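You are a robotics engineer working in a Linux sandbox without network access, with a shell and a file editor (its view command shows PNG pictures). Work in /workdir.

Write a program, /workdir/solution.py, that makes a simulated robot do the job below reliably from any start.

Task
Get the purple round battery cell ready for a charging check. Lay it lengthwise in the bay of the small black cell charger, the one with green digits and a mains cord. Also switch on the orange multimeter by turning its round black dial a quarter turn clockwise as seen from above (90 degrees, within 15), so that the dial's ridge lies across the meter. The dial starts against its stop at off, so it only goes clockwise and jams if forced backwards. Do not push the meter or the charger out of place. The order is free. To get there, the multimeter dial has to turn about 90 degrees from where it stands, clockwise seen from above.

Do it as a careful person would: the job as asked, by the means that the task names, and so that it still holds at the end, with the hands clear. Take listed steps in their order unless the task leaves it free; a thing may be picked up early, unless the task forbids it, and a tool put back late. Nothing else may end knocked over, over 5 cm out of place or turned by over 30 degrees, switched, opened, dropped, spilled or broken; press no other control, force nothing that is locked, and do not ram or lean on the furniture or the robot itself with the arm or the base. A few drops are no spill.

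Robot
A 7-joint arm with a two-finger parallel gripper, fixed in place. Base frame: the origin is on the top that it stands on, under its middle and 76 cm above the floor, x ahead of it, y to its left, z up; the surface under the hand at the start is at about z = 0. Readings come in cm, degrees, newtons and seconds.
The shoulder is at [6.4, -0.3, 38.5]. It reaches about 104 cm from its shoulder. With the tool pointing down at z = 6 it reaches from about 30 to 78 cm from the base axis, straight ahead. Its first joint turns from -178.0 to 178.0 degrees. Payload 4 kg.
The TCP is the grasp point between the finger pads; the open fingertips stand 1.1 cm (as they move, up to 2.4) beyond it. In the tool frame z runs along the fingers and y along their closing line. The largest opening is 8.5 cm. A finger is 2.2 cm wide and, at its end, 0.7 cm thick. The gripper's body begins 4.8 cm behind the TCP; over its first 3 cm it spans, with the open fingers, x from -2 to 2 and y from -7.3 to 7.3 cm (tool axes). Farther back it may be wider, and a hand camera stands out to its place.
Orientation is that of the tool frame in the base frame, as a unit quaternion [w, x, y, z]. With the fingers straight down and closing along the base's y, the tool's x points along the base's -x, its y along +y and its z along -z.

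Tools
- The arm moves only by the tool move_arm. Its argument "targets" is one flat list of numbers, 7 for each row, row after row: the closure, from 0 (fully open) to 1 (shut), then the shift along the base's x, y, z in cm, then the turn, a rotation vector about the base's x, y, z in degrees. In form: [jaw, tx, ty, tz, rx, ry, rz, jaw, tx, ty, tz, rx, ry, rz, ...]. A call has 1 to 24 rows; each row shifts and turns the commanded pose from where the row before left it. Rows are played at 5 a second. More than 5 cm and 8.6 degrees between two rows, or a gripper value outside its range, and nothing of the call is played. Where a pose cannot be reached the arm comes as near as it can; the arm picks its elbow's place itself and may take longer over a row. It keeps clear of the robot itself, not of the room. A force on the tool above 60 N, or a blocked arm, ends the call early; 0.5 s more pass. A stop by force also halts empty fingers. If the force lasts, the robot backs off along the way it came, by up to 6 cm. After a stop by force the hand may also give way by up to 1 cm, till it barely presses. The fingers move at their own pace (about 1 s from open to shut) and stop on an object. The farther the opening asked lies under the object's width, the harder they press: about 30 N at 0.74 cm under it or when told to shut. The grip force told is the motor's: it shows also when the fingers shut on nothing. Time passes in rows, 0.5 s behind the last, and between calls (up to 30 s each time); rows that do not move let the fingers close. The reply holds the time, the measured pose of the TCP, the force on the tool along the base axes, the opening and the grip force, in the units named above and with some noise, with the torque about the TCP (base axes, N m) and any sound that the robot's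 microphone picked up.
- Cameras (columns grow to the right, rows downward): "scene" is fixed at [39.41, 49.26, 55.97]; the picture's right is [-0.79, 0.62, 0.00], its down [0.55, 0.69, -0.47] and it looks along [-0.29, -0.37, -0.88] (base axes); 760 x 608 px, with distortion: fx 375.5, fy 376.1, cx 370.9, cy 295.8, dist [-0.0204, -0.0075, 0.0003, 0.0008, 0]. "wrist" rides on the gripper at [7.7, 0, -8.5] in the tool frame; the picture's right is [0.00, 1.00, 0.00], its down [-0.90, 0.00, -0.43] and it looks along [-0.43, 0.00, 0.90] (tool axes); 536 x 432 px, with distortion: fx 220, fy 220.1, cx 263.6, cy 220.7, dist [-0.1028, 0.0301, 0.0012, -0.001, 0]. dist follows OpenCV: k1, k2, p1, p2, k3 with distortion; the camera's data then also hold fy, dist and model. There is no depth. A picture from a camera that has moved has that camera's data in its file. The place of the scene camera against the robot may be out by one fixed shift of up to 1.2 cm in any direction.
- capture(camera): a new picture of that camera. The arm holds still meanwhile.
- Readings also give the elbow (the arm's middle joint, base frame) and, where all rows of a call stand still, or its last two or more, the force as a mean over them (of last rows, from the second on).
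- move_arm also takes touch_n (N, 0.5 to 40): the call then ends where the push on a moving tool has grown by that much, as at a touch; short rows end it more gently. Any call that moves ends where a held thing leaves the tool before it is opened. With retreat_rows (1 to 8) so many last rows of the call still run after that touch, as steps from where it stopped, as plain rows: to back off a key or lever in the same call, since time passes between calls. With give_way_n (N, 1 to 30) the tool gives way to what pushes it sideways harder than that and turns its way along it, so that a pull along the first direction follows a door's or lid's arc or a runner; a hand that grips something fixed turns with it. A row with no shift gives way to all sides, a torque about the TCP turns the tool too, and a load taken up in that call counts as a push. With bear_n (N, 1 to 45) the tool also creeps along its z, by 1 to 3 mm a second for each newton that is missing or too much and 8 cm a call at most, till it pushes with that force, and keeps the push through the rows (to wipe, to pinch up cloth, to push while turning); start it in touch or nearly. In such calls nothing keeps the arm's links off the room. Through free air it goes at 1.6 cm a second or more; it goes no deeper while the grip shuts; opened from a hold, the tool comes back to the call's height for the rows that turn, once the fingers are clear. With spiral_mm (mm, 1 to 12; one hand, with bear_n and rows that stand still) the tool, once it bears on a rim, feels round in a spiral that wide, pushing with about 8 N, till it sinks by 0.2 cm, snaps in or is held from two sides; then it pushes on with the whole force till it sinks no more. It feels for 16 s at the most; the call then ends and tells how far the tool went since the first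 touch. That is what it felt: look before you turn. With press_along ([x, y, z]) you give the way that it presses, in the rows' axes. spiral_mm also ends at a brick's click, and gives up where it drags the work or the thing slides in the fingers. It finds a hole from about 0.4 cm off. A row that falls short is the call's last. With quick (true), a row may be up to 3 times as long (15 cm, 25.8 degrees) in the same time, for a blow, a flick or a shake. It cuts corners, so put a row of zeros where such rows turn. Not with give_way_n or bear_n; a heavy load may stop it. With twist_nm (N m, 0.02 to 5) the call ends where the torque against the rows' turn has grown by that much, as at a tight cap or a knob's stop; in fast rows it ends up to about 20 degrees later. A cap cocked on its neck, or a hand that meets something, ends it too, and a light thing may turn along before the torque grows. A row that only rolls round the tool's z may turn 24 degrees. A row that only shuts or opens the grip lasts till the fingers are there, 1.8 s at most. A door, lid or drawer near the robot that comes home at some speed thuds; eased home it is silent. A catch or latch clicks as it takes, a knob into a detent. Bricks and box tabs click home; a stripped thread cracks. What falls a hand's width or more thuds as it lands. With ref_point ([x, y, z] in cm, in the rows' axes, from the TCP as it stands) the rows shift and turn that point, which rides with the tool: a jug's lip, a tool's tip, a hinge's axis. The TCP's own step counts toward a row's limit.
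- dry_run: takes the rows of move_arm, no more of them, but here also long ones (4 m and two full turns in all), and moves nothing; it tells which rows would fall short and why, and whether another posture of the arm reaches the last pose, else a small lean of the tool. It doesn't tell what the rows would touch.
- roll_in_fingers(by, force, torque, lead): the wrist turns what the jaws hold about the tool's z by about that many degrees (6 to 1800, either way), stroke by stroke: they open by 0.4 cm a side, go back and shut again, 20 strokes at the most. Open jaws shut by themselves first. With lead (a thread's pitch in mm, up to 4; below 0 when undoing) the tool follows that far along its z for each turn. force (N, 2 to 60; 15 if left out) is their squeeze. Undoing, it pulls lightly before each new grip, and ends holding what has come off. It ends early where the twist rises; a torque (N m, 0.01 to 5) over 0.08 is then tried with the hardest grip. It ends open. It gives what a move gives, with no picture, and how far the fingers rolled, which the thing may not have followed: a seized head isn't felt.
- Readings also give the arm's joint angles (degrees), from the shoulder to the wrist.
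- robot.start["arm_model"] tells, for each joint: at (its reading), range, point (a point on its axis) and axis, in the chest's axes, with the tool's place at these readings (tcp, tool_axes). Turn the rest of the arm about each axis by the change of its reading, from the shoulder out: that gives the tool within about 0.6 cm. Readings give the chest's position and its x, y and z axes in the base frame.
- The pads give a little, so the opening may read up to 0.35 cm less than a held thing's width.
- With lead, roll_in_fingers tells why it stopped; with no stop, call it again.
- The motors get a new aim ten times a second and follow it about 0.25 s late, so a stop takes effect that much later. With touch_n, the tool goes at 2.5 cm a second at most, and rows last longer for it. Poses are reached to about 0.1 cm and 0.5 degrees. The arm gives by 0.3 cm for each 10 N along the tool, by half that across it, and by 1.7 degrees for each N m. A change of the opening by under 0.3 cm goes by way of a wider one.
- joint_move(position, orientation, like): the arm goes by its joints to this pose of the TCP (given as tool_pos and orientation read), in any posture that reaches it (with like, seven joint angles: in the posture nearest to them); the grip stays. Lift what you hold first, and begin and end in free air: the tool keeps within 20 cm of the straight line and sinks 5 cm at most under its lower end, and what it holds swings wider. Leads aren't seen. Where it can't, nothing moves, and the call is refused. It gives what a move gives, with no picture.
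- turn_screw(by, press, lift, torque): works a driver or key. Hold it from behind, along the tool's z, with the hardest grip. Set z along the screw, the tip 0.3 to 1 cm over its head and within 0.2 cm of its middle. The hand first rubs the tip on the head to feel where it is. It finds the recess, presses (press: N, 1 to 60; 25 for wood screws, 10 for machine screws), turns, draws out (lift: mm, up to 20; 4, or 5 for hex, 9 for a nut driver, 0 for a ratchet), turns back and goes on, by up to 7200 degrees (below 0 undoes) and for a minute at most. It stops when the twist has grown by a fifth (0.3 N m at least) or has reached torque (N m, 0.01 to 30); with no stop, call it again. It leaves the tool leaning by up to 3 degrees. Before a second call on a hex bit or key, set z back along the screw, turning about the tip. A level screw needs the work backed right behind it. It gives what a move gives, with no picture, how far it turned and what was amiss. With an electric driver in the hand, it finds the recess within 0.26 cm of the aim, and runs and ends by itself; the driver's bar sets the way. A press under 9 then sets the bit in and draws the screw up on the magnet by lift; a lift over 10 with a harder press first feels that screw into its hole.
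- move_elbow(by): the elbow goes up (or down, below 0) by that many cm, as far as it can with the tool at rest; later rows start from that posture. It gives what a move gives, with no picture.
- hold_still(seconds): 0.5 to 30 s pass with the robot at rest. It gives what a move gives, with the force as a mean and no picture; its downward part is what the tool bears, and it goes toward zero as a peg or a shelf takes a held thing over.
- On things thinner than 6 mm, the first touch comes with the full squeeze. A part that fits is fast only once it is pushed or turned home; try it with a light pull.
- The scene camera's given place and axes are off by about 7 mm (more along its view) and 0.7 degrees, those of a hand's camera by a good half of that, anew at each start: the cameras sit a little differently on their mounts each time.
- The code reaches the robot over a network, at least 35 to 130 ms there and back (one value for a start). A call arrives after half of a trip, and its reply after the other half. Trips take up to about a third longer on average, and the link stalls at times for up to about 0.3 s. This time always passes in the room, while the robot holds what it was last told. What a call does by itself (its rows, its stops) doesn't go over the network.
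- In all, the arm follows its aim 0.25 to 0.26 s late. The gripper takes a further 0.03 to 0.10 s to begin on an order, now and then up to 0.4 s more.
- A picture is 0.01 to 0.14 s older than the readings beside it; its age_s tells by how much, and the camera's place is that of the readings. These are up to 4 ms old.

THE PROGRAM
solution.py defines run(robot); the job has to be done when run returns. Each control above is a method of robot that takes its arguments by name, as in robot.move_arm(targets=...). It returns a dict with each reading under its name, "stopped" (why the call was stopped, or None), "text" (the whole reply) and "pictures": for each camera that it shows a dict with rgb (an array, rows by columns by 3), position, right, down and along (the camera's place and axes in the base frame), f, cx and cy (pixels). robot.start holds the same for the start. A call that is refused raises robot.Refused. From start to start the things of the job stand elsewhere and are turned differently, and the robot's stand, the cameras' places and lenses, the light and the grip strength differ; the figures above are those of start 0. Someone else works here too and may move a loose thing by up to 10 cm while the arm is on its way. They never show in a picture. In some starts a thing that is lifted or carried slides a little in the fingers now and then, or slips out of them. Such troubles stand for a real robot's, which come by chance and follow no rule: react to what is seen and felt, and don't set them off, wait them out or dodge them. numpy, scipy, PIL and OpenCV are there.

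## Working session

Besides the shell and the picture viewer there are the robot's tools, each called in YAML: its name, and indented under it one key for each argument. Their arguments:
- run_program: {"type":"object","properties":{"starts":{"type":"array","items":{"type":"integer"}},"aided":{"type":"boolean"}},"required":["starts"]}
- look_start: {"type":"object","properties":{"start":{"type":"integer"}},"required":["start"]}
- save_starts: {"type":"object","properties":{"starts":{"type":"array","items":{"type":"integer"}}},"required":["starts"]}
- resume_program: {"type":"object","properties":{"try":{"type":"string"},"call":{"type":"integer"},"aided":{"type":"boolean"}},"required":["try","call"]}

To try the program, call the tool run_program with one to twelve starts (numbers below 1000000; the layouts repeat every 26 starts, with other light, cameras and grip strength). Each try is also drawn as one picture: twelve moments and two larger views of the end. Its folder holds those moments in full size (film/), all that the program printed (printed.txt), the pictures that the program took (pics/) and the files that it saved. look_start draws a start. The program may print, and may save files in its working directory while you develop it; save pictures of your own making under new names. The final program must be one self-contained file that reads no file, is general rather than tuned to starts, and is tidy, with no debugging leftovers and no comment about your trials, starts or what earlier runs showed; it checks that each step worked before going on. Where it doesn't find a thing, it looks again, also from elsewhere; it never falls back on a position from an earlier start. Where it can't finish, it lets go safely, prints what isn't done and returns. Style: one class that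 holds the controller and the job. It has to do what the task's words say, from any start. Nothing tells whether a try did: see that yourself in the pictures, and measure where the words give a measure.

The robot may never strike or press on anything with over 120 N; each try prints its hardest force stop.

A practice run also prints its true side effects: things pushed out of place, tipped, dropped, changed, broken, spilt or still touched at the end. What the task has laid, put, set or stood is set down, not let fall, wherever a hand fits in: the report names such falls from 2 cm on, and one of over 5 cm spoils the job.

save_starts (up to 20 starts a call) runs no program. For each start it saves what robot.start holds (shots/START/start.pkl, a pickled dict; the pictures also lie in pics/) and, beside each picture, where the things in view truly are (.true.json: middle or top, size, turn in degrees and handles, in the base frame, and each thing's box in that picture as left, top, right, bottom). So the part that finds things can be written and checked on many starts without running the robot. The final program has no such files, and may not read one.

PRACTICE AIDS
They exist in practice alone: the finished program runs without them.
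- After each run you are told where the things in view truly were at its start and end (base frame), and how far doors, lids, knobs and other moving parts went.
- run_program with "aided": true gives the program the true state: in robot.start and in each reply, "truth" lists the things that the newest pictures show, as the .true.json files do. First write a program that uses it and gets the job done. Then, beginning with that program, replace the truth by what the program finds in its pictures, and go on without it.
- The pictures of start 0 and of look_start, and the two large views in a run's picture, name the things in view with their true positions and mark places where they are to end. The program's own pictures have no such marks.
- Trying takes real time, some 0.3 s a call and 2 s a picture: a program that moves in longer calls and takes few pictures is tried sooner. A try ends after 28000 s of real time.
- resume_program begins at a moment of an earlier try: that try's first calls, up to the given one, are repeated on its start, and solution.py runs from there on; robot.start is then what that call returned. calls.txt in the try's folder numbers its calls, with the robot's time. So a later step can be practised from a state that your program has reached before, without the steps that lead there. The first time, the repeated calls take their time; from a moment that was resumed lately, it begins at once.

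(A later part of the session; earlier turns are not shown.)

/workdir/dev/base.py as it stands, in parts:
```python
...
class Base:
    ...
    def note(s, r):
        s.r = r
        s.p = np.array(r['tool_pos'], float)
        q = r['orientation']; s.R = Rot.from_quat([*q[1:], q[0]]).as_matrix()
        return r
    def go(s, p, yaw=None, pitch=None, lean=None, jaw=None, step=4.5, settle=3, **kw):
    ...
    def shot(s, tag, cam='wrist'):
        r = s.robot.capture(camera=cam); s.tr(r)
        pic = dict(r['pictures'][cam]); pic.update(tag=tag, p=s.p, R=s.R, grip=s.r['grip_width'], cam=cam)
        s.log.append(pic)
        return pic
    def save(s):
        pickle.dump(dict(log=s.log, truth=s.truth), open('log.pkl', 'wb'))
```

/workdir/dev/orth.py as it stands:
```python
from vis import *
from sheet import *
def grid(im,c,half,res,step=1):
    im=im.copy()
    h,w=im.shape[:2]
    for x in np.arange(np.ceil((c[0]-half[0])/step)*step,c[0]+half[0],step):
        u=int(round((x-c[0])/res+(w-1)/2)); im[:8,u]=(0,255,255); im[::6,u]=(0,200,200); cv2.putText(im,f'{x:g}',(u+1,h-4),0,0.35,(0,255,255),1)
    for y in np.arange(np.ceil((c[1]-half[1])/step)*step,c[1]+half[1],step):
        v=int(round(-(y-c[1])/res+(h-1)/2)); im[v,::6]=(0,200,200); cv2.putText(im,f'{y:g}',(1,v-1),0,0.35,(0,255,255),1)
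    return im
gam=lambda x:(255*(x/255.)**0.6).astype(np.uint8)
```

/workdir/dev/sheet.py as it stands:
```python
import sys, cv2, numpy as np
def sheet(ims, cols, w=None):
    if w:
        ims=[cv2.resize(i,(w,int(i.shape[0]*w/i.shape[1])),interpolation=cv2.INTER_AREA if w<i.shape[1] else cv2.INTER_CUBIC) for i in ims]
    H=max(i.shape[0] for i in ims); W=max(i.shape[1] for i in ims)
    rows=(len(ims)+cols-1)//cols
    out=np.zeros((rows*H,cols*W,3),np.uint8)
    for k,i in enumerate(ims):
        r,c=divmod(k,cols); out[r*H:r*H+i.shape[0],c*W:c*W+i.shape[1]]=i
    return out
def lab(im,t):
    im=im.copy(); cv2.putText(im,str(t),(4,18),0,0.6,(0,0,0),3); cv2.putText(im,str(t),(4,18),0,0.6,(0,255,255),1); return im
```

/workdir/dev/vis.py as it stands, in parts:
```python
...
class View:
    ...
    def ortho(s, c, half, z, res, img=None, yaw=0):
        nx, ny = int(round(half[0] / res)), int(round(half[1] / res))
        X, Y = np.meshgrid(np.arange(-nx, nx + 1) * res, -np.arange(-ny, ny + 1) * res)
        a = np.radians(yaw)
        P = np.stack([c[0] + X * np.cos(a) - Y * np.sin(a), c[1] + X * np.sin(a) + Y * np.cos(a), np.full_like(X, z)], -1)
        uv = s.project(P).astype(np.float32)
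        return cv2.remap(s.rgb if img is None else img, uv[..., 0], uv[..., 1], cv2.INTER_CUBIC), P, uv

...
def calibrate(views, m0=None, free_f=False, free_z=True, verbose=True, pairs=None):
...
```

run_program:
  starts: [0]
  aided: true

```text
start 0: the program ran to its end; ended at 58 s after 43 calls; force stops 0; side effects: none; picture: runs/008_start0/film.png
truly, at the start (base frame, cm): round cell middle [47.4, 28.2, 0.9], turned -13.0 degrees; cell charger bay top [29.5, 58.1, 1.0], turned 90.0 degrees; multimeter dial middle [52.9, 16.0, 2.9], turned to -0.0 degrees (shut 0.0, open 180.0); top left small parts cabinet drawer middle [39.4, 60.7, 21.5], slid to 0.0 (shut 0.0, open 12.5); top second small parts cabinet drawer middle [46.3, 60.7, 21.5], slid to 0.0 (shut 0.0, open 12.5); second left small parts cabinet drawer middle [39.4, 60.7, 15.2], slid to 0.0 (shut 0.0, open 12.5); second second small parts cabinet drawer middle [46.3, 60.7, 15.2], slid to 0.0 (shut 0.0, open 12.5); top third small parts cabinet drawer middle [53.3, 60.7, 21.5], slid to 0.0 (shut 0.0, open 12.5); soldering station middle [21.0, 42.0, 4.0], turned 90.0 degrees; soldering heat dial middle [27.7, 43.5, 2.4], turned to -100.0 degrees (shut -100.0, open 100.0); soldering station switch middle [28.0, 38.6, 1.5], turned to -22.0 degrees (shut -22.0, open 22.0); third left small parts cabinet drawer middle [39.4, 60.7, 8.9], slid to 0.0 (shut 0.0, open 12.5); soldering iron cord middle [33.5, 35.5, 0.5]; second third small parts cabinet drawer middle [53.3, 60.7, 15.2], slid to 0.0 (shut 0.0, open 12.5); third second small parts cabinet drawer middle [46.3, 60.7, 8.9], slid to 0.0 (shut 0.0, open 12.5); top right small parts cabinet drawer middle [60.2, 60.7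, 21.5], slid to 0.0 (shut 0.0, open 12.5)
truly, at the end (base frame, cm): round cell middle [29.4, 58.2, 2.5], turned -90.0 degrees; cell charger bay top [29.4, 58.1, 1.0], turned 90.0 degrees; multimeter dial middle [52.9, 16.0, 2.9], turned to -0.0 degrees (shut 0.0, open 180.0); cell charger sprung contact middle [29.5, 54.6, 2.0], slid to 0.18 (shut 0.0, open 0.4); cell charger middle [29.4, 56.5, 1.3], turned 0.0 degrees; cell charger plug middle [29.5, 68.8, 7.0], turned 0.0 degrees; cell charger cord middle [29.4, 65.9, 1.3]; third left small parts cabinet drawer middle [39.4, 60.7, 8.9], slid to 0.0 (shut 0.0, open 12.5); bottom left small parts cabinet drawer middle [39.4, 60.7, 2.6], slid to 0.0 (shut 0.0, open 12.5); second left small parts cabinet drawer middle [39.4, 60.7, 15.2], slid to 0.0 (shut 0.0, open 12.5); soldering station cord middle [17.3, 58.7, 0.7]; soldering station plug middle [18.0, 68.8, 7.0], turned 0.0 degrees; soldering heat dial middle [27.7, 43.5, 2.4], turned to -100.0 degrees (shut -100.0, open 100.0); top left small parts cabinet drawer middle [39.4, 60.7, 21.5], slid to 0.0 (shut 0.0, open 12.5); third second small parts cabinet drawer middle [46.3, 60.7, 8.9], slid to 0.0 (shut 0.0, open 12.5); soldering station middle [21.0, 42.0, 4.0], turned 90.0 degrees
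truly, parts that move: multimeter dial turns from 0 (shut) to 180 (open) degrees: -0 at the start, -0 to -0 on the way, -0 at the end; top left small parts cabinet drawer slides from 0 (shut) to 125 (open) mm: 0 at the start, 0 to 0 on the way, 0 at the end; top second small parts cabinet drawer slides from 0 (shut) to 125 (open) mm: 0 at the start, 0 to 0 on the way, 0 at the end; second left small parts cabinet drawer slides from 0 (shut) to 125 (open) mm: 0 at the start, 0 to 0 on the way, 0 at the end; second second small parts cabinet drawer slides from 0 (shut) to 125 (open) mm: 0 at the start, 0 to 0 on the way, 0 at the end; top third small parts cabinet drawer slides from 0 (shut) to 125 (open) mm: 0 at the start, 0 to 0 on the way, 0 at the end; soldering heat dial turns from -100 (shut) to 100 (open) degrees: -100 at the start, -100 to -100 on the way, -100 at the end; soldering station switch turns from -22 (shut) to 22 (open) degrees: -22 at the start, -22 to -22 on the way, -22 at the end
2] [ 0.   0.3 -0.2] [  90   68   36   70  -33   49 -143] F [0.7, 2.6, 1.9] T [-0.05, -0.01, 0.04] 1.76 29.8 
   cell [29.48 58.19  2.63] [0.97, 1.56, 1.41]
go [29.13 58.2   4.49] -270 0.0 10 -> [29.08, 58.17, 4.49] [-0.1  0.5  0.2] [  89   68   36   70  -33   48 -143] F [0.8, 0.2, 3.5] T [0.02, 0.04, 0.0] 1.76 30.0 
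   cell [29.45 58.16  2.5 ] [0.03, 0.87, 3.73]
go [29.13 58.21  4.34] -270 0.0 10 -> [29.07, 58.19, 4.5] [-0.1 -0.1  0.2] [  90   68   36   70  -32   48 -143] F [-0.3, -0.9, 5.5] T [-0.02, 0.09, 0.0] 1.76 29.9 
   cell [29.46 58.18  2.52] [-0.75, -1.26, 5.56]
STOP stopped in row 3: the force on the tool changed by as much as was asked; the commanded pose now lies on the row's line, as far along as the tool got
go [29.11 58.21  4.18] -270 0.0 10 -> [29.08, 58.18, 4.5] [-0.1  0.2 -0.1] [  90   68   36   70  -33   48 -143] F [-0.8, -0.5, 1.3] T [0.02, 0.03, 0.02] 1.76 29.9 
   cell [29.46 58.17  2.52] [-2.27, -1.96, 10.98]
{'name': 'round cell', 'centre': [29.4, 58.2, 2.5], 'size': [6.6, 1.7, 1.7], 'yaw': -90.0, 'tilt': 10, 'foot_top_z': [1.5, 3.5]} {'name': 'cell charger', 'centre': [29.5, 56.5, 1.3], 'size': [4.4, 11.8, 2.6], 'yaw': 0.0, 'tilt': 0, 'foot_top_z': [0.0, 2.6]} {'name': 'cell charger sprung contact', 'centre': [29.5, 54.5, 2.0], 'moves': 'slides', 'axis': [0.0, -1.0, 0.0], 'now': 0.19, 'shut_open': [0.0, 0.4]}
go [29.08 58.18  4.5 ] -270 0.0 10 -> [29.1, 58.21, 4.53] [-0.1  0.2 -0.1] [  90   68   36   70  -32   48 -143] F [1.3, -0.2, 0.7] T [0.06, 0.03, 0.0] 2.32 0.0 
{'name': 'round cell', 'centre': [29.4, 58.2, 2.5], 'size': [6.6, 1.7, 1.7], 'yaw': -90.0, 'tilt': 10, 'foot_top_z': [1.5, 3.5]} {'name': 'cell charger', 'centre': [29.4, 56.5, 1.3], 'size': [4.4, 11.8, 2.6], 'yaw': 0.0, 'tilt': 0, 'foot_top_z': [0.0, 2.6]} {'name': 'cell charger sprung contact', 'centre': [29.5, 54.6, 2.0], 'moves': 'slides', 'axis': [0.0, -1.0, 0.0], 'now': 0.19, 'shut_open': [0.0, 0.4]}
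go [28.42 58.22  8.47] -270 0.0 10 -> [28.4, 58.17, 8.47] [ 0.2  0.  -0.1] [  91   64   37   71  -31   51 -144] F [0.6, -0.7, 0.2] T [-0.02, 0.02, 0.01] 2.35 0.0 
{'name': 'round cell', 'centre': [29.4, 58.2, 2.5], 'size': [6.6, 1.7, 1.7], 'yaw': -90.0, 'tilt': 10, 'foot_top_z': [1.5, 3.5]} {'name': 'cell charger', 'centre': [29.4, 56.5, 1.3], 'size': [4.4, 11.8, 2.6], 'yaw': 0.0, 'tilt': 0, 'foot_top_z': [0.0, 2.6]} {'name': 'cell charger sprung contact', 'centre': [29.5, 54.6, 2.0], 'moves': 'slides', 'axis': [0.0, -1.0, 0.0], 'now': 0.18, 'shut_open': [0.0, 0.4]}
```

```bash
cd /workdir; tail -n +14 runs/008_start0/printed.txt | head -24| cut -c1-220; tail -22 runs/008_start0/calls.txt | tr '\n' ';'; cd dev; python3 -c "
from orth import *
import pickle,time
L=pickle.load(open('../runs/008_start0/log.pkl','rb'))['log']
print([(i,l['tag']) for i,l in enumerate(L)])
V=[View(l) for l in L]
m=calibrate([V[i] for i in (0,1,2)])
m=calibrate([V[i] for i in (0,1,2,3,4,5,6,7)])
ims=[lab(gam(L[i]['rgb'][60:340,150:390,::-1]),L[i]['tag']) for i in (9,11,13,15)]
ims+=[gam(L[12]['rgb'][330:610,330:570,::-1])]
cv2.imwrite('s1.png',sheet(ims,3,w=500))
"
```

```text
go [28.  48.1 12. ] -270 0.0 10 -> [28.03, 48.09, 12.1] [-0.  -0.1  0.1] [  93   52   38   94  -31   40 -135] F [0.2, 0.1, -1.3] T [0.01, -0.05, 0.0] 1.76 30.0 
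go [29.11 58.1   7.98] -270 0.0 10 -> [29.3, 58.1, 7.96] [-0.   0.1  0.1] [  90   65   37   70  -31   51 -143] F [-0.3, -1.4, -0.9] T [0.02, -0.01, 0.03] 1.76 29.8 
go [29.12 58.1   5.98] -270 0.0 10 -> [28.96, 58.14, 6.01] [-0.   0.1  0.1] [  90   67   37   70  -32   49 -143] F [-1.3, -0.7, 0.2] T [0.03, -0.02, -0.01] 1.76 29.8 
{'name': 'round cell', 'centre': [29.3, 58.2, 4.0], 'size': [6.6, 1.7, 1.7], 'yaw': -90.0, 'tilt': 11, 'foot_top_z': [3.0, 5.1]} [29.3404284  58.13624189  4.02602417]
go [29.12 58.1   5.98] -270 0.0 10 -> [29.23, 58.08, 6.01] [-0.   0.1  0.1] [  90   67   37   70  -32   49 -143] F [-0.5, 0.1, -0.1] T [0.0, 0.0, -0.01] 1.76 29.4 
go [29.12 58.2   5.68] -270 0.0 10 -> [29.03, 58.2, 5.7] [ 0.4 -0.1 -0.4] [  90   67   37   71  -32   48 -143] F [0.3, 0.1, -0.5] T [0.01, 0.01, 0.01] 1.76 30.2 
   cell [29.42 58.21  3.72] [0.26, 0.06, -0.71]
go [29.11 58.19  5.53] -270 0.0 10 -> [29.17, 58.23, 5.48] [-0.3 -0.3  0.1] [  90   68   37   70  -32   49 -143] F [-0.1, 0.4, -0.9] T [-0.02, 0.03, 0.0] 1.76 29.3 
   cell [29.56 58.22  3.5 ] [0.28, 0.09, -0.37]
go [29.11 58.21  5.38] -270 0.0 10 -> [29.11, 58.29, 5.41] [0.2 0.1 0.1] [  90   68   36   70  -32   49 -143] F [-0.1, 0.2, -0.2] T [-0.01, 0.01, 0.0] 1.76 29.5 
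   cell [29.49 58.29  3.43] [0.42, -0.45, -0.64]
go [29.12 58.2   5.23] -270 0.0 10 -> [29.15, 58.18, 5.29] [0.2 0.1 0.1] [  90   68   36   70  -32   49 -143] F [-0.8, 1.1, -1.0] T [-0.03, 0.0, -0.01] 1.76 30.3 
   cell [29.53 58.18  3.31] [0.1, 0.8, -0.4]
go [29.12 58.2   5.08] -270 0.0 10 -> [29.07, 58.17, 5.03] [-0.4  0.  -0.2] [  90   68   37   70  -32   49 -144] F [0.3, 1.1, 0.7] T [-0.03, 0.02, 0.01] 1.76 30.5 
   cell [29.45 58.15  3.05] [0.13, 1.43, 0.81]
go [29.12 58.22  4.93] -270 0.0 10 -> [29.11, 58.21, 4.93] [ 0.  -0.2 -0.2] [  90   68   36   70  -32   48 -143] F [-1.1, 0.0, 0.5] T [0.02, 0.05, -0.01] 1.76 30.2 
   cell [29.5  58.21  2.95] [0.14, -0.47, 0.69]
go [29.11 58.2   4.78] -270 0.0 10 -> [29.15, 58.21, 4.89] [ 0.1 -0.3  0.3] [  90   68   36   70  -32   48 -143] F [1.2, 0.2, 2.1] T [-0.01, -0.03, -0.03] 1.76 29.6 
   cell [29.54 58.21  2.91] [0.09, -0.54, 1.24]
go [29.11 58.2   4.63] -270 0.0 10 -> [29.11, 58.19, 4.62] [ 0.   0.3 -0.2] [  90   68   36   70  -33   49 -143] F [0.7, 2.6, 1.9] T [-0.05, -0.01, 0.04] 1.76 29.8 
   cell [29.48 58.19  2.63] [0.97, 1.56, 1.41]
go [29.13 58.2   4.49] -270 0.0 10 -> [29.08, 58.17, 4.49] [-0.1  0.5  0.2] [  89   68   36   70  -33   48 -143] F [0.8, 0.2, 3.5] T [0.02, 0.04, 0.0] 1.76 30.0 
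   cell [29.45 58.16  2.5 ] [0.03, 0.87, 3.73]
go [29.13 58.21  4.34] -270 0.0 10 -> [29.07, 58.19, 4.5] [-0.1 -0.1  0.2] [  90   68   36   70  -32   48 -143] F [-0.3, -0.9, 5.5] T [-0.02, 0.09, 0.0] 1.76 29.9 
22 38.9 s move_arm;23 39.0 s capture;24 40.5 s move_arm;25 40.6 s capture;26 40.8 s capture;27 41.6 s move_arm;28 42.9 s move_arm;29 44.1 s move_arm;30 45.3 s move_arm;31 46.6 s move_arm;32 47.8 s move_arm;33 49.0 s move_arm;34 50.3 s move_arm;35 51.5 s move_arm;36 52.7 s move_arm;37 54.0 s move_arm;38 55.4 s move_arm;39 55.5 s capture;40 57.0 s move_arm;41 57.1 s capture;42 58.1 s move_arm;43 58.2 s capture;[(0, 'c1'), (1, 'c2'), (2, 'c3'), (3, 'cell10'), (4, 'cell4'), (5, 'cellgrip'), (6, 'cellheld'), (7, 'carry'), (8, 'above'), (9, 'above'), (10, 'sc'), (11, 'down'), (12, 'open'), (13, 'up')]
3 199 [ 0.04  -0.202 -0.134  0.233  0.173 -0.011  0.     0.038] med 0.0145
3 223 [ 0.042 -0.212 -0.132  0.219  0.155  0.029  0.     0.025] med 0.0202
28 838 [ 0.008 -0.017 -0.544  0.234  0.208  0.087  0.     0.437] med 0.019
28 876 [ 0.008 -0.012 -0.545  0.246  0.207  0.083  0.     0.438] med 0.0184Traceback (most recent call last):
  File "<string>", line 9, in <module>
    ims=[lab(gam(L[i]['rgb'][60:340,150:390,::-1]),L[i]['tag']) for i in (9,11,13,15)]
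                 ~^^^
IndexError: list index out of range
```

View /workdir/dev/s1.png

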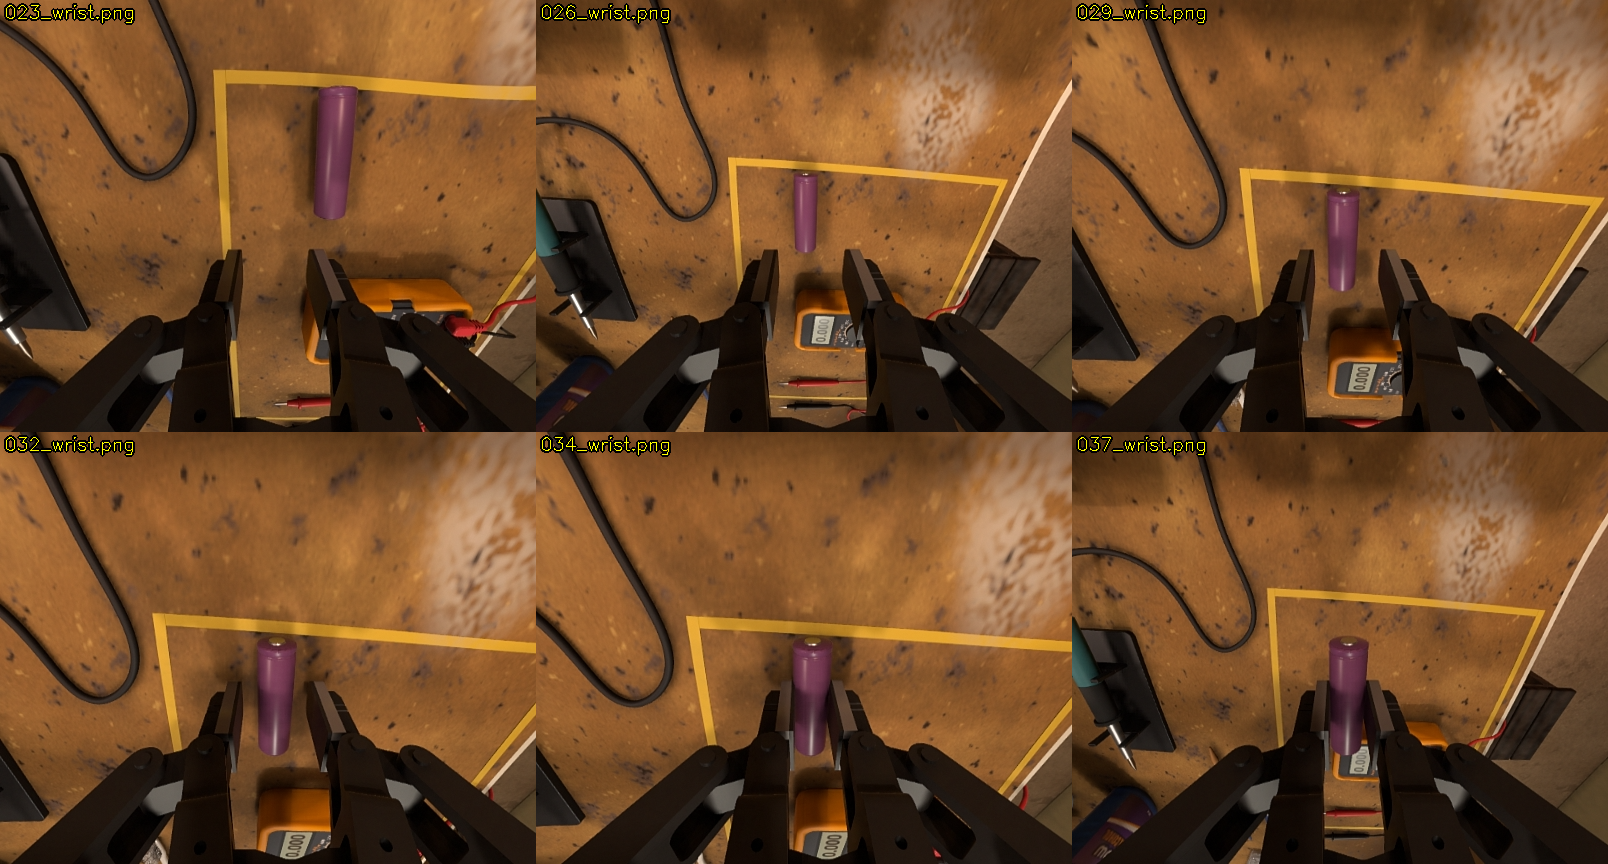

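```bash
cd /workdir/dev; python3 -c "
from orth import *
import pickle,time
L=pickle.load(open('../runs/008_start0/log.pkl','rb'))['log']
ims=[lab(gam(L[i]['rgb'][80:340,150:390,::-1]),L[i]['tag']) for i in (8,9,11,12,13)]
ims+=[gam(L[10]['rgb'][330:590,330:570,::-1])]
cv2.imwrite('s1.png',sheet(ims,3,w=500))
"
```

```text
(no output)
```

View /workdir/dev/s1.png

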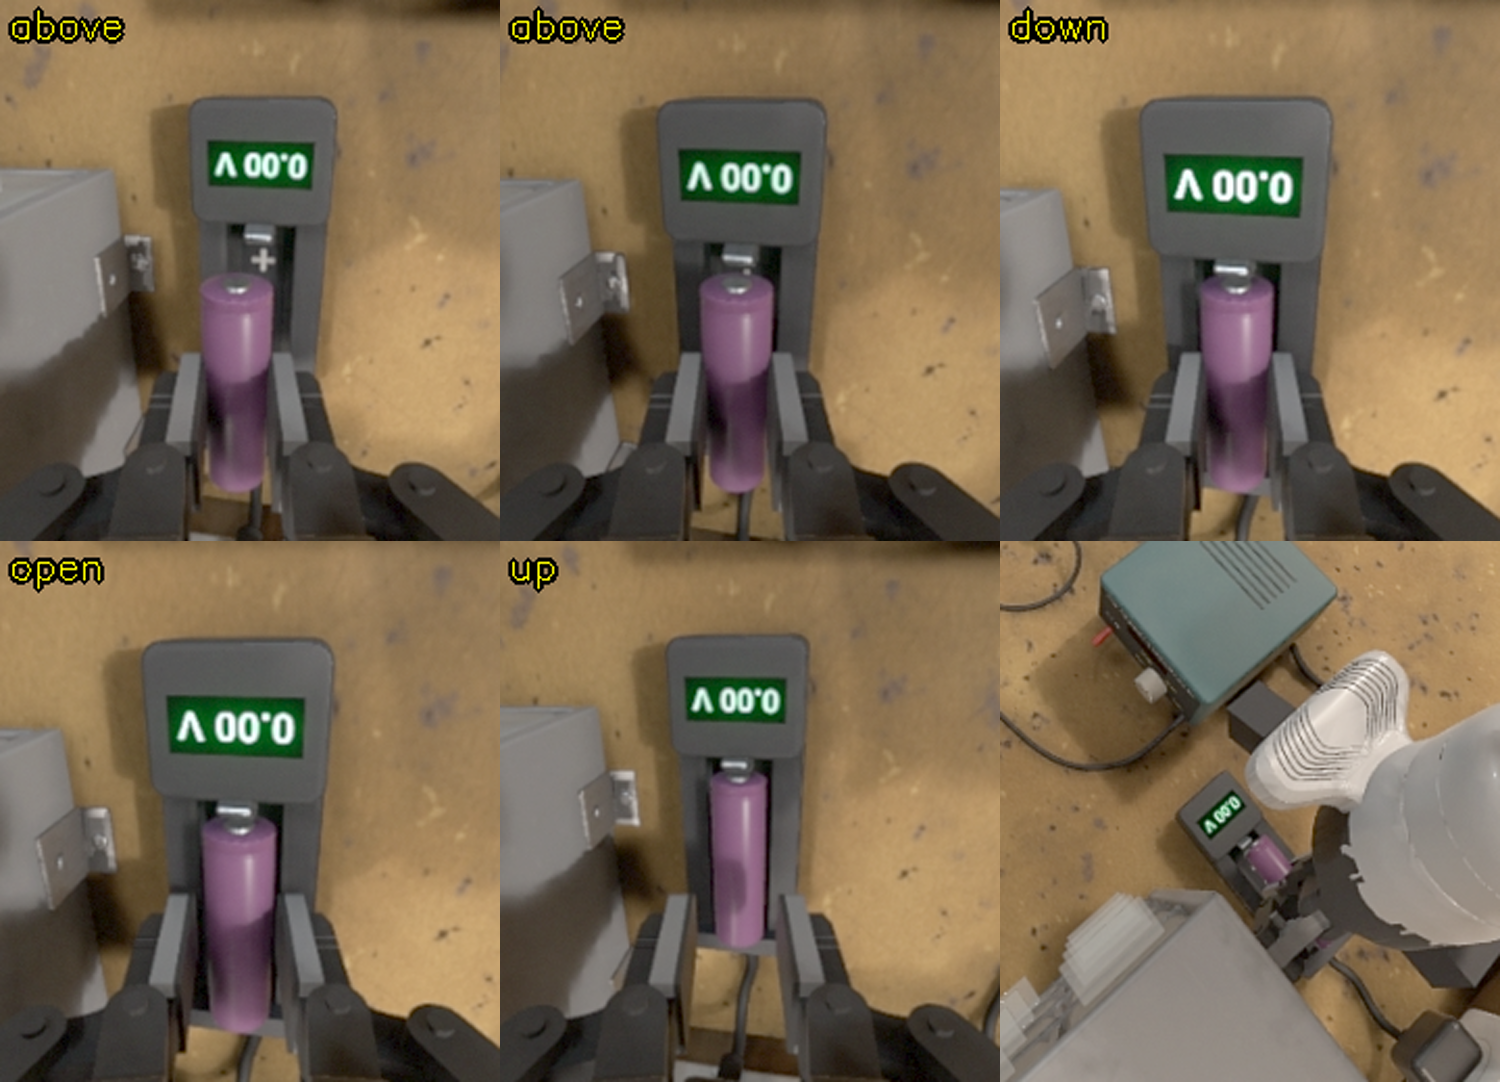

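```bash
cd /workdir; cat dev/base.py > solution.py; cat >> solution.py <<'E'

def run(robot):
    b = Base(robot); b.yaw = -270; b.lean = 10; b.jaw = 1
    T = b.truth; bay = np.array([29.5, 58.1, 1.0])
    off = np.array([0.03, 0, 2.02])
    import builtins
    def state():
        b.shot('s'); print('   TRUE', T['round cell']['centre'], T['round cell']['yaw'], T['round cell']['foot_top_z'], T['cell charger']['centre'], T['cell charger']['yaw'], T['cell charger sprung contact']['now'])
    for dy in (0.0, 0.2, -0.1, 0.3, -0.2, 0.4, -0.3, 0.1):
        b.go(bay + [0, dy, 2.9] - b.R @ off, settle=0)
        b.go(bay + [0, dy, 2.8] - b.R @ off, settle=0)
        r = b.go(bay + [0, dy, 1.0] - b.R @ off, settle=0, step=0.1, touch_n=8)
        print('dy', dy, 'cell', np.round(b.p + b.R @ off, 2)); state()
        if dy != 0.1: b.go(b.p + [0, 0, 1.5], settle=0)
    b.go(b.p, jaw=0.72, settle=3)
    b.go(b.p - 3 * b.R[:, 2], settle=0); state()
    tip = np.array([0, 0, 2.42])
    b.go(bay + [0, 0.1, 3.2] - b.R @ tip, jaw=1, settle=3)
    r = b.go(bay + [0, 0.1, 1.2] - b.R @ tip, step=0.1, touch_n=10, settle=0); print(r['text'], b.p + b.R @ tip)
    b.go(b.p - 4 * b.R[:, 2], settle=0); b.go(b.p, jaw=0.5); state()
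    b.save()
E
```

```text
(no output)
```

resume_program:
  try: "008_start0"
  call: 27
  aided: true

```text
start 0: the program ran to its end; ended at 107 s after 47 calls; force stops 0; side effects: none; picture: runs/009_start0/film.png
truly, at the start (base frame, cm): round cell middle [47.4, 28.2, 0.9], turned -13.0 degrees; cell charger bay top [29.5, 58.1, 1.0], turned 90.0 degrees; multimeter dial middle [52.9, 16.0, 2.9], turned to -0.0 degrees (shut 0.0, open 180.0); top left small parts cabinet drawer middle [39.4, 60.7, 21.5], slid to 0.0 (shut 0.0, open 12.5); top second small parts cabinet drawer middle [46.3, 60.7, 21.5], slid to 0.0 (shut 0.0, open 12.5); second left small parts cabinet drawer middle [39.4, 60.7, 15.2], slid to 0.0 (shut 0.0, open 12.5); second second small parts cabinet drawer middle [46.3, 60.7, 15.2], slid to 0.0 (shut 0.0, open 12.5); top third small parts cabinet drawer middle [53.3, 60.7, 21.5], slid to 0.0 (shut 0.0, open 12.5); soldering station middle [21.0, 42.0, 4.0], turned 90.0 degrees; soldering heat dial middle [27.7, 43.5, 2.4], turned to -100.0 degrees (shut -100.0, open 100.0); soldering station switch middle [28.0, 38.6, 1.5], turned to -22.0 degrees (shut -22.0, open 22.0); third left small parts cabinet drawer middle [39.4, 60.7, 8.9], slid to 0.0 (shut 0.0, open 12.5); soldering iron cord middle [33.5, 35.5, 0.5]; second third small parts cabinet drawer middle [53.3, 60.7, 15.2], slid to 0.0 (shut 0.0, open 12.5); third second small parts cabinet drawer middle [46.3, 60.7, 8.9], slid to 0.0 (shut 0.0, open 12.5); top right small parts cabinet drawer middle [60.2, 60.7, 21.5], slid to 0.0 (shut 0.0, open 12.5)
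truly, at the end (base frame, cm): round cell middle [29.5, 58.3, 1.9], turned -90.0 degrees; cell charger bay top [29.5, 58.2, 1.0], turned 90.0 degrees; multimeter dial middle [52.9, 16.0, 2.9], turned to -0.0 degrees (shut 0.0, open 180.0); cell charger sprung contact middle [29.5, 54.6, 2.0], slid to 0.18 (shut 0.0, open 0.4); cell charger middle [29.5, 56.6, 1.3], turned 0.0 degrees; cell charger plug middle [29.5, 68.8, 7.0], turned 0.0 degrees; third left small parts cabinet drawer middle [39.4, 60.7, 8.9], slid to 0.0 (shut 0.0, open 12.5); cell charger cord middle [29.4, 66.0, 1.3]; second left small parts cabinet drawer middle [39.4, 60.7, 15.2], slid to 0.0 (shut 0.0, open 12.5); bottom left small parts cabinet drawer middle [39.4, 60.7, 2.6], slid to 0.0 (shut 0.0, open 12.5); soldering station cord middle [17.3, 58.7, 0.7]; soldering station plug middle [18.0, 68.8, 7.0], turned 0.0 degrees; soldering heat dial middle [27.7, 43.5, 2.4], turned to -100.0 degrees (shut -100.0, open 100.0); top left small parts cabinet drawer middle [39.4, 60.7, 21.5], slid to 0.0 (shut 0.0, open 12.5); third second small parts cabinet drawer middle [46.3, 60.7, 8.9], slid to 0.0 (shut 0.0, open 12.5); soldering station middle [21.0, 42.0, 4.0], turned 90.0 degrees
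truly, parts that move: multimeter dial turns from 0 (shut) to 180 (open) degrees: -0 at the start, -0 to -0 on the way, -0 at the end; top left small parts cabinet drawer slides from 0 (shut) to 125 (open) mm: 0 at the start, 0 to 0 on the way, 0 at the end; top second small parts cabinet drawer slides from 0 (shut) to 125 (open) mm: 0 at the start, 0 to 0 on the way, 0 at the end; second left small parts cabinet drawer slides from 0 (shut) to 125 (open) mm: 0 at the start, 0 to 0 on the way, 0 at the end; second second small parts cabinet drawer slides from 0 (shut) to 125 (open) mm: 0 at the start, 0 to 0 on the way, 0 at the end; top third small parts cabinet drawer slides from 0 (shut) to 125 (open) mm: 0 at the start, 0 to 0 on the way, 0 at the end; soldering heat dial turns from -100 (shut) to 100 (open) degrees: -100 at the start, -100 to -100 on the way, -100 at the end; soldering station switch turns from -22 (shut) to 22 (open) degrees: -22 at the start, -22 to -22 on the way, -22 at the end
 -0.02, 0.01] 1.76 29.7 
go [29.15 58.24  5.79] -270 0.0 10 -> [29.05, 58.29, 5.81] [ 0.2 -0.3  0.2] [  90   67   36   70  -32   48 -144] F [0.2, -0.1, -0.5] T [0.01, -0.02, 0.01] 1.76 29.9 
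STOP stopped in row 19: the force on the tool changed by as much as was asked; the commanded pose now lies on the row's line, as far along as the tool got
go [29.14 58.22  3.99] -270 0.0 10 -> [29.03, 58.22, 4.48] [0.1 0.4 0.3] [  89   68   35   70  -32   48 -143] F [0.4, -0.9, 1.7] T [-0.04, 0.04, 0.03] 1.76 29.5 
dy 0.1 cell [29.37 58.2   2.49]
   TRUE [29.4, 58.2, 2.4] -90.0 [1.4, 3.4] [29.6, 56.5, 1.3] 0.0 0.19
go [29.03 58.22  4.48] -270 0.0 10 -> [29.08, 58.23, 4.53] [-0.2  0.  -0.3] [  90   69   36   69  -32   49 -144] F [-0.1, -1.3, 2.4] T [0.0, 0.05, 0.01] 2.35 0.1 
go [28.56 58.24  7.48] -270 0.0 10 -> [28.45, 58.35, 7.42] [ 0.3 -0.2  0.2] [  91   66   37   71  -31   50 -144] F [0.2, 0.0, -0.4] T [0.03, -0.03, 0.03] 2.36 0.2 
   TRUE [29.3, 58.3, 2.4] -90.0 [1.4, 3.4] [29.5, 56.5, 1.3] 0.0 0.18
go [29.07 58.19  6.58] -270 0.0 10 -> [29.12, 58.11, 6.62] [-0.1  0.1 -0.3] [  90   66   36   70  -31   50 -144] F [0.7, 0.0, -0.4] T [0.02, 0.01, 0.04] 0.0 23.8 
STOP stopped in row 21: the force on the tool changed by as much as was asked; the commanded pose now lies on the row's line, as far along as the tool got
go [29.08 58.21  4.58] -270 0.0 10 -> [29.24, 58.1, 5.18] [-0.2  0.1  0.2] [  89   68   36   70  -32   49 -143] F [-0.2, 0.5, 0.2] T [-0.01, 0.02, 0.01] 0.0 23.9 
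time_s: 104.4
tool_pos: [29.24, 58.1, 5.18]
orientation: [-0.06, 0.706, -0.703, 0.062]
force: [-0.2, 0.5, 0.2]
wrist_torque: [-0.01, 0.02, 0.01]
grip_width: 0.0
finger_force: 23.9
joint angles: [89.4, 67.7, 35.7, 69.9, -31.5, 48.6, -143.2]
elbow: [6.87, 39.44, 54.13]
joints allow a turn about the tool's z of: [40.0, -360.0]
chest position: [0.01, 0.0, 38.49]
chest axes: [[1.0, 0.0, 0.0], [0.0, 1.0, 0.0], [0.0, 0.0, 1.0]]
stopped in row 21: the force on the tool changed by as much as was asked; the commanded pose now lies on the row's line, as far along as the tool got [29.65597066 58.09406669  2.79602575]
go [28.55 58.11  9.12] -270 0.0 10 -> [28.47, 58.04, 9.16] [ 0.3 -0.2 -0.2] [  91   64   37   72  -30   51 -144] F [-0.4, -0.8, -0.3] T [-0.03, 0.02, 0.01] 0.0 24.5 
go [28.47 58.04  9.16] -270 0.0 10 -> [28.51, 58.03, 9.13] [-0.1  0.   0.2] [  91   64   37   71  -30   52 -144] F [-0.3, 0.2, 0.7] T [0.02, 0.01, 0.04] 4.27 0.0 
   TRUE [29.5, 58.3, 1.9] -90.0 [1.0, 2.9] [29.5, 56.6, 1.3] 0.0 0.18
```

```bash
cd /workdir; grep -E "^dy|TRUE" runs/009_start0/printed.txt; cd dev; python3 -c "
from orth import *
import pickle,time
L=pickle.load(open('../runs/009_start0/log.pkl','rb'))['log']
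ims=[lab(gam(L[i]['rgb'][80:340,150:390,::-1]),L[i]['tag']) for i in (-3,-2,-1)]
cv2.imwrite('s1.png',sheet(ims,3,w=400))
"
```

```text
dy 0.0 cell [29.54 57.99  2.5 ]
   TRUE [29.5, 58.1, 2.5] -90.0 [1.5, 3.6] [29.5, 56.3, 1.3] 0.0 0.19
dy 0.2 cell [29.58 58.28  2.5 ]
   TRUE [29.6, 58.3, 2.5] -90.0 [1.5, 3.5] [29.5, 56.6, 1.3] 0.0 0.19
dy -0.1 cell [29.55 58.02  2.52]
   TRUE [29.6, 58.1, 2.5] -90.0 [1.5, 3.5] [29.5, 56.3, 1.3] 0.0 0.19
dy 0.3 cell [29.48 58.46  3.47]
   TRUE [29.5, 58.5, 3.5] -90.0 [2.4, 4.5] [29.5, 56.5, 1.3] 0.0 -0.0
dy -0.2 cell [29.45 57.9   2.51]
   TRUE [29.4, 58.0, 2.5] -90.0 [1.5, 3.5] [29.5, 56.2, 1.3] 0.0 0.19
dy 0.4 cell [29.49 58.5   3.65]
   TRUE [29.5, 58.6, 3.5] -90.0 [2.5, 4.5] [29.5, 56.5, 1.3] 0.0 -0.0
dy -0.3 cell [29.48 57.73  2.5 ]
   TRUE [29.5, 57.8, 2.4] -90.0 [1.4, 3.4] [29.6, 56.0, 1.3] 0.0 0.19
dy 0.1 cell [29.37 58.2   2.49]
   TRUE [29.4, 58.2, 2.4] -90.0 [1.4, 3.4] [29.6, 56.5, 1.3] 0.0 0.19
   TRUE [29.3, 58.3, 2.4] -90.0 [1.4, 3.4] [29.5, 56.5, 1.3] 0.0 0.18
   TRUE [29.5, 58.3, 1.9] -90.0 [1.0, 2.9] [29.5, 56.6, 1.3] 0.0 0.18
```

View /workdir/dev/s1.png

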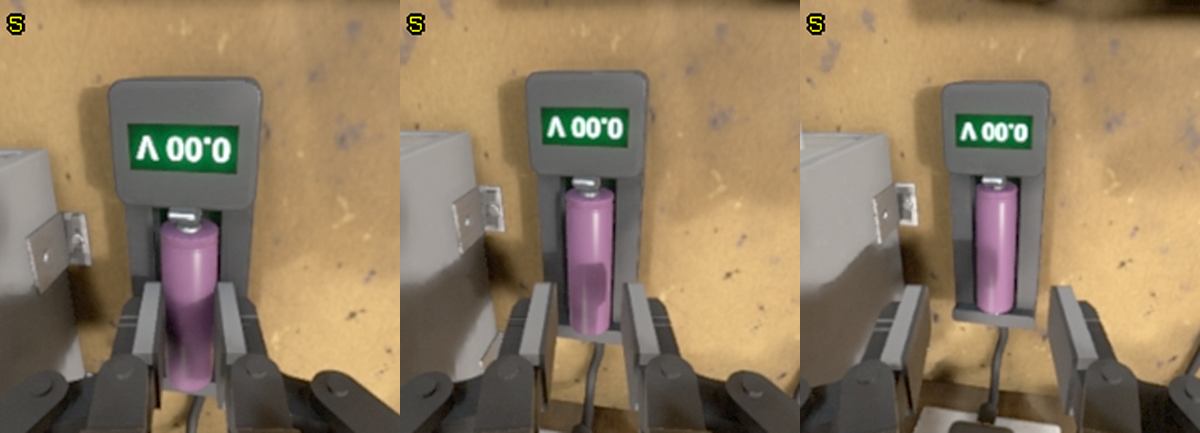

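```bash
cd /workdir/dev; cat > data.py <<'E'
import pickle,json,numpy as np
def start(i):
    s=pickle.load(open(f'../shots/{i}/start.pkl','rb')); T={}
    for c in ('scene','wrist'):
        for t in json.load(open(f'../shots/{i}/pics/000_{c}.true.json'))['things']: T.setdefault(t['name'],t)
    return s,T
E
python3 -c "
from orth import *
from data import *
A=[]
for i in range(40):
    s,T=start(i); v=View(s['pictures']['wrist'])
    c=T['round cell']['centre']; d=T['multimeter dial']['centre']; b=T['cell charger bay']['top']
    a=[v.ortho(c,(5,5),0.9,0.1)[0],v.ortho([d[0]-1,d[1]],(7,5),2.6,0.1)[0],v.ortho([b[0],b[1]-3],(3.5,5),2.6,0.1)[0]]
    A.append(lab(np.hstack(a)[:,:,::-1],i))
cv2.imwrite('s1.png',sheet(A,5))
"
```

```text
(no output)
```

View /workdir/dev/s1.png

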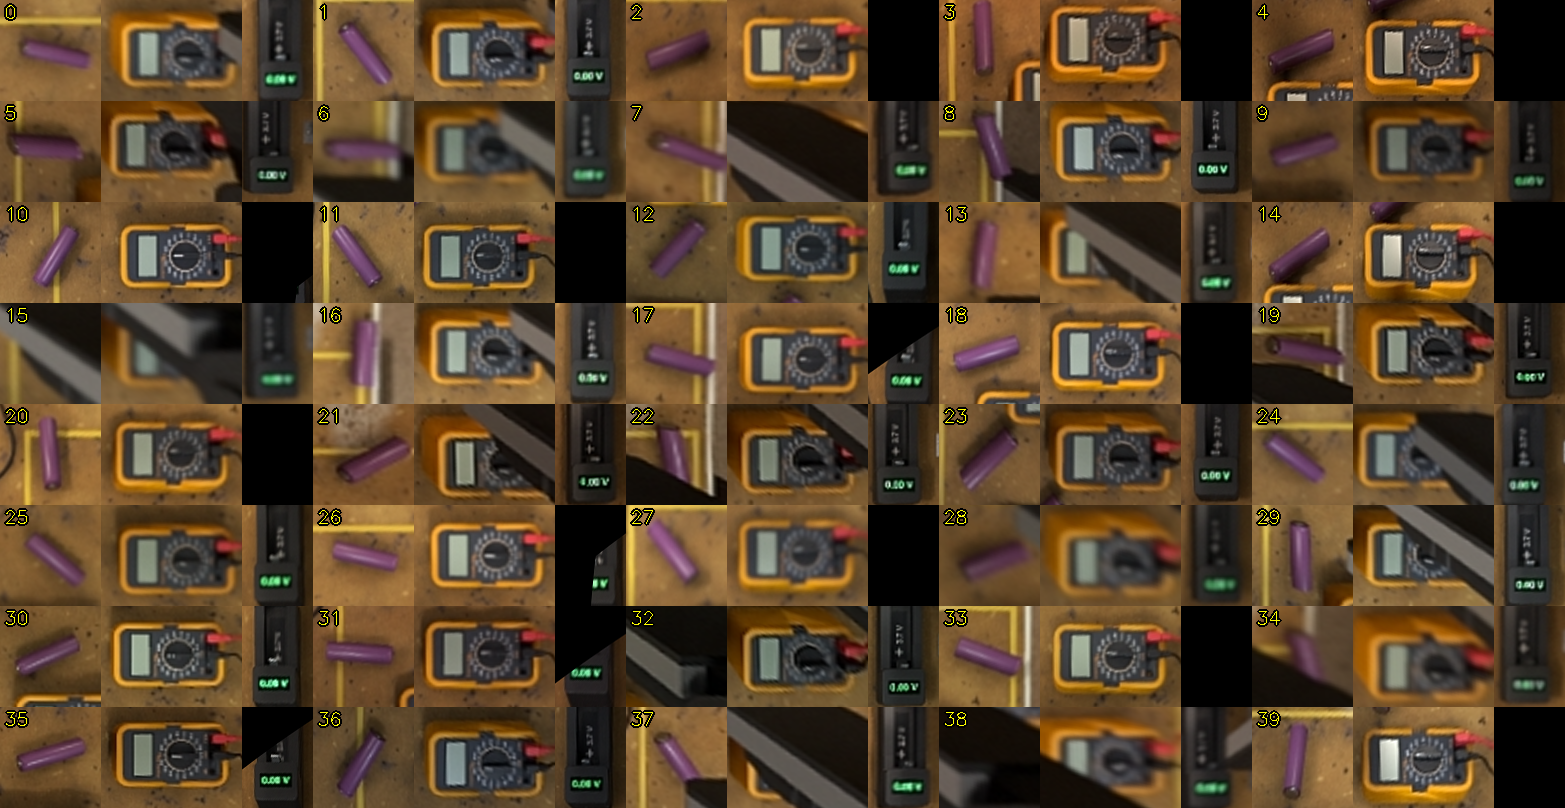

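```bash
cd /workdir/dev; python3 -c "
from orth import *
from data import *
np.set_printoptions(precision=2,suppress=True,linewidth=200)
def lc(p):
    p=np.log(p.astype(float)+6); return np.stack([p[...,0]-p[...,1],p[...,2]-p[...,1],p.mean(-1)],-1)
for i in (0,1,2,3,4,5,8,9,10,12,14,18,20,21,23,25,26,27,28,30,31,35,36,39):
    s,T=start(i); v=View(s['pictures']['wrist'])
    c=T['round cell']['centre']; d=T['multimeter dial']['centre']; b=T['cell charger bay']['top']
    cell=np.median(lc(v.ortho(c,(2,0.3),0.9,0.1,yaw=T['round cell']['yaw'])[0]).reshape(-1,3),0)
    tab=np.median(lc(v.rgb[:250]).reshape(-1,3),0)
    o=lc(v.ortho([d[0]-1,d[1]],(6,3.5),2.6,0.1)[0]).reshape(-1,3); rim=np.median(o[np.argsort(o[:,1])[:800]],0)
    o=lc(v.ortho([b[0],b[1]-5.5],(2,1.5),2.6,0.1)[0]).reshape(-1,3); g=np.median(o[np.argsort(np.maximum(o[:,0],o[:,1]))[:200]],0)
    print(i,'tab',tab,'cell',cell,'rim',rim,'green',g)
"
cd ..; cat dev/base.py > solution.py; cat >> solution.py <<'E'

def run(robot):
    b = Base(robot)
    T = b.truth
    dial = np.array(T['multimeter dial']['centre']); bay = np.array(T['cell charger bay']['top'])
    b.go([b.p[0], b.p[1], 34], settle=0)
    b.go([45, 15, 34], -180, settle=0)
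    r = robot.joint_move(position=[45, 15, 34], orientation=[0, 1, 0, 0], like=[18, 20, 0, 100, 0, 60, -18]); b.note(r); b.yaw = -180
    b.go(b.p, settle=0); b.shot('s1')
    b.go([38, 26, 34], -270, settle=0); b.shot('s2')
    b.go([dial[0] - 4, dial[1] + 8, 14], -270, settle=0); b.shot('c1')
    b.go([dial[0] - 4, dial[1] - 2, 14], -90, settle=0); b.shot('c2')
    b.go([dial[0] - 6, dial[1], 9], -180, settle=0); b.shot('dial')
    cell = np.array(T['round cell']['centre']); cy = T['round cell']['yaw']
    for k in range(2):
        yaw = (cy + 180 * k + 350) % 360 - 350
        b.go(cell + [0, 0, 10], yaw, jaw=0.6, settle=0); b.shot('cell10'); b.log[-1]['cell'] = T['round cell']
        cell = np.array(T['round cell']['centre'])
        b.go(cell + [0, 0, 5], yaw, jaw=0.6, settle=0); b.shot('cell5'); b.log[-1]['cell'] = T['round cell']
        cell = np.array(T['round cell']['centre'])
        b.go(cell + [0, 0, 10], settle=0)
    b.go([38, bay[1] - 22, 14], -270, settle=0)
    b.go([29.5, bay[1] - 10, 13], -270, lean=10, settle=0); b.shot('ch1')
    b.go([28.5, bay[1], 9], settle=0); b.shot('ch2')
    b.save()
E
```

```text
0 tab [ 0.26 -0.43  4.57] cell [0.49 0.37 4.56] rim [ 0.54 -2.53  3.83] green [-0.95 -0.53  3.67]
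1 tab [ 0.24 -0.4   4.59] cell [0.46 0.42 4.72] rim [ 0.55 -2.34  3.67] green [-0.65 -0.49  3.19]
2 tab [ 0.31 -0.51  4.51] cell [0.53 0.29 4.34] rim [ 0.43 -1.57  4.3 ] green [0.   0.   1.79]
3 tab [ 0.35 -0.55  4.46] cell [0.59 0.19 4.3 ] rim [ 0.53 -2.46  3.92] green [0.   0.   1.79]
4 tab [ 0.34 -0.5   4.45] cell [0.5  0.28 4.19] rim [ 0.5  -1.51  4.18] green [0.   0.   1.79]
5 tab [ 0.29 -0.46  4.44] cell [0.52 0.37 4.42] rim [ 0.37 -0.82  4.48] green [-0.55 -0.41  3.04]
8 tab [ 0.26 -0.41  4.39] cell [0.5  0.38 4.2 ] rim [ 0.45 -1.51  4.2 ] green [-0.98 -0.64  2.71]
9 tab [ 0.29 -0.45  4.21] cell [0.45 0.31 4.37] rim [ 0.51 -1.45  3.8 ] green [-0.65 -0.49  3.46]
10 tab [ 0.26 -0.4   4.5 ] cell [0.41 0.26 4.61] rim [ 0.38 -1.13  4.44] green [0.   0.   1.79]
12 tab [ 0.2  -0.44  4.39] cell [0.43 0.39 4.44] rim [ 0.36 -1.35  4.31] green [-1.19 -0.54  3.25]
14 tab [ 0.26 -0.4   4.6 ] cell [0.49 0.37 4.32] rim [ 0.41 -1.28  4.4 ] green [0.   0.   1.79]
18 tab [ 0.25 -0.39  4.7 ] cell [0.33 0.34 4.86] rim [ 0.38 -1.33  4.48] green [0.   0.   1.79]
20 tab [ 0.28 -0.5   4.61] cell [0.46 0.27 4.71] rim [ 0.43 -1.78  4.25] green [0.   0.   1.79]
21 tab [ 0.34 -0.53  4.29] cell [ 0.64 -0.07  3.78] rim [ 0.64 -2.37  3.6 ] green [-0.69 -0.69  2.38]
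23 tab [ 0.28 -0.45  4.36] cell [0.54 0.37 4.15] rim [ 0.58 -2.17  3.56] green [-0.83 -0.63  2.89]
25 tab [ 0.26 -0.48  4.45] cell [0.39 0.27 4.68] rim [ 0.5  -1.59  3.82] green [-0.9  -0.69  3.45]
26 tab [ 0.28 -0.46  4.61] cell [0.41 0.29 4.81] rim [ 0.4  -1.11  4.48] green [-0.67 -0.54  3.79]
27 tab [ 0.23 -0.37  4.7 ] cell [0.38 0.31 4.94] rim [ 0.37 -1.46  4.4 ] green [0.   0.   1.79]
28 tab [ 0.24 -0.42  4.37] cell [0.53 0.24 3.91] rim [ 0.52 -2.5   3.71] green [-0.64 -0.44  3.99]
30 tab [ 0.22 -0.44  4.48] cell [0.34 0.26 4.58] rim [ 0.41 -1.35  4.16] green [-1.3  -0.91  2.54]
31 tab [ 0.31 -0.42  4.42] cell [0.44 0.36 4.54] rim [ 0.46 -1.3   4.16] green [-1.13 -0.65  3.02]
35 tab [ 0.28 -0.51  4.36] cell [0.43 0.33 4.56] rim [ 0.45 -1.34  4.01] green [-1.04 -0.89  2.38]
36 tab [ 0.21 -0.32  4.24] cell [0.37 0.4  4.39] rim [ 0.51 -2.14  3.52] green [-1.01 -0.77  2.77]
39 tab [ 0.21 -0.35  4.76] cell [0.45 0.32 4.45] rim [ 0.36 -1.12  4.55] green [0.   0.   1.79]
```

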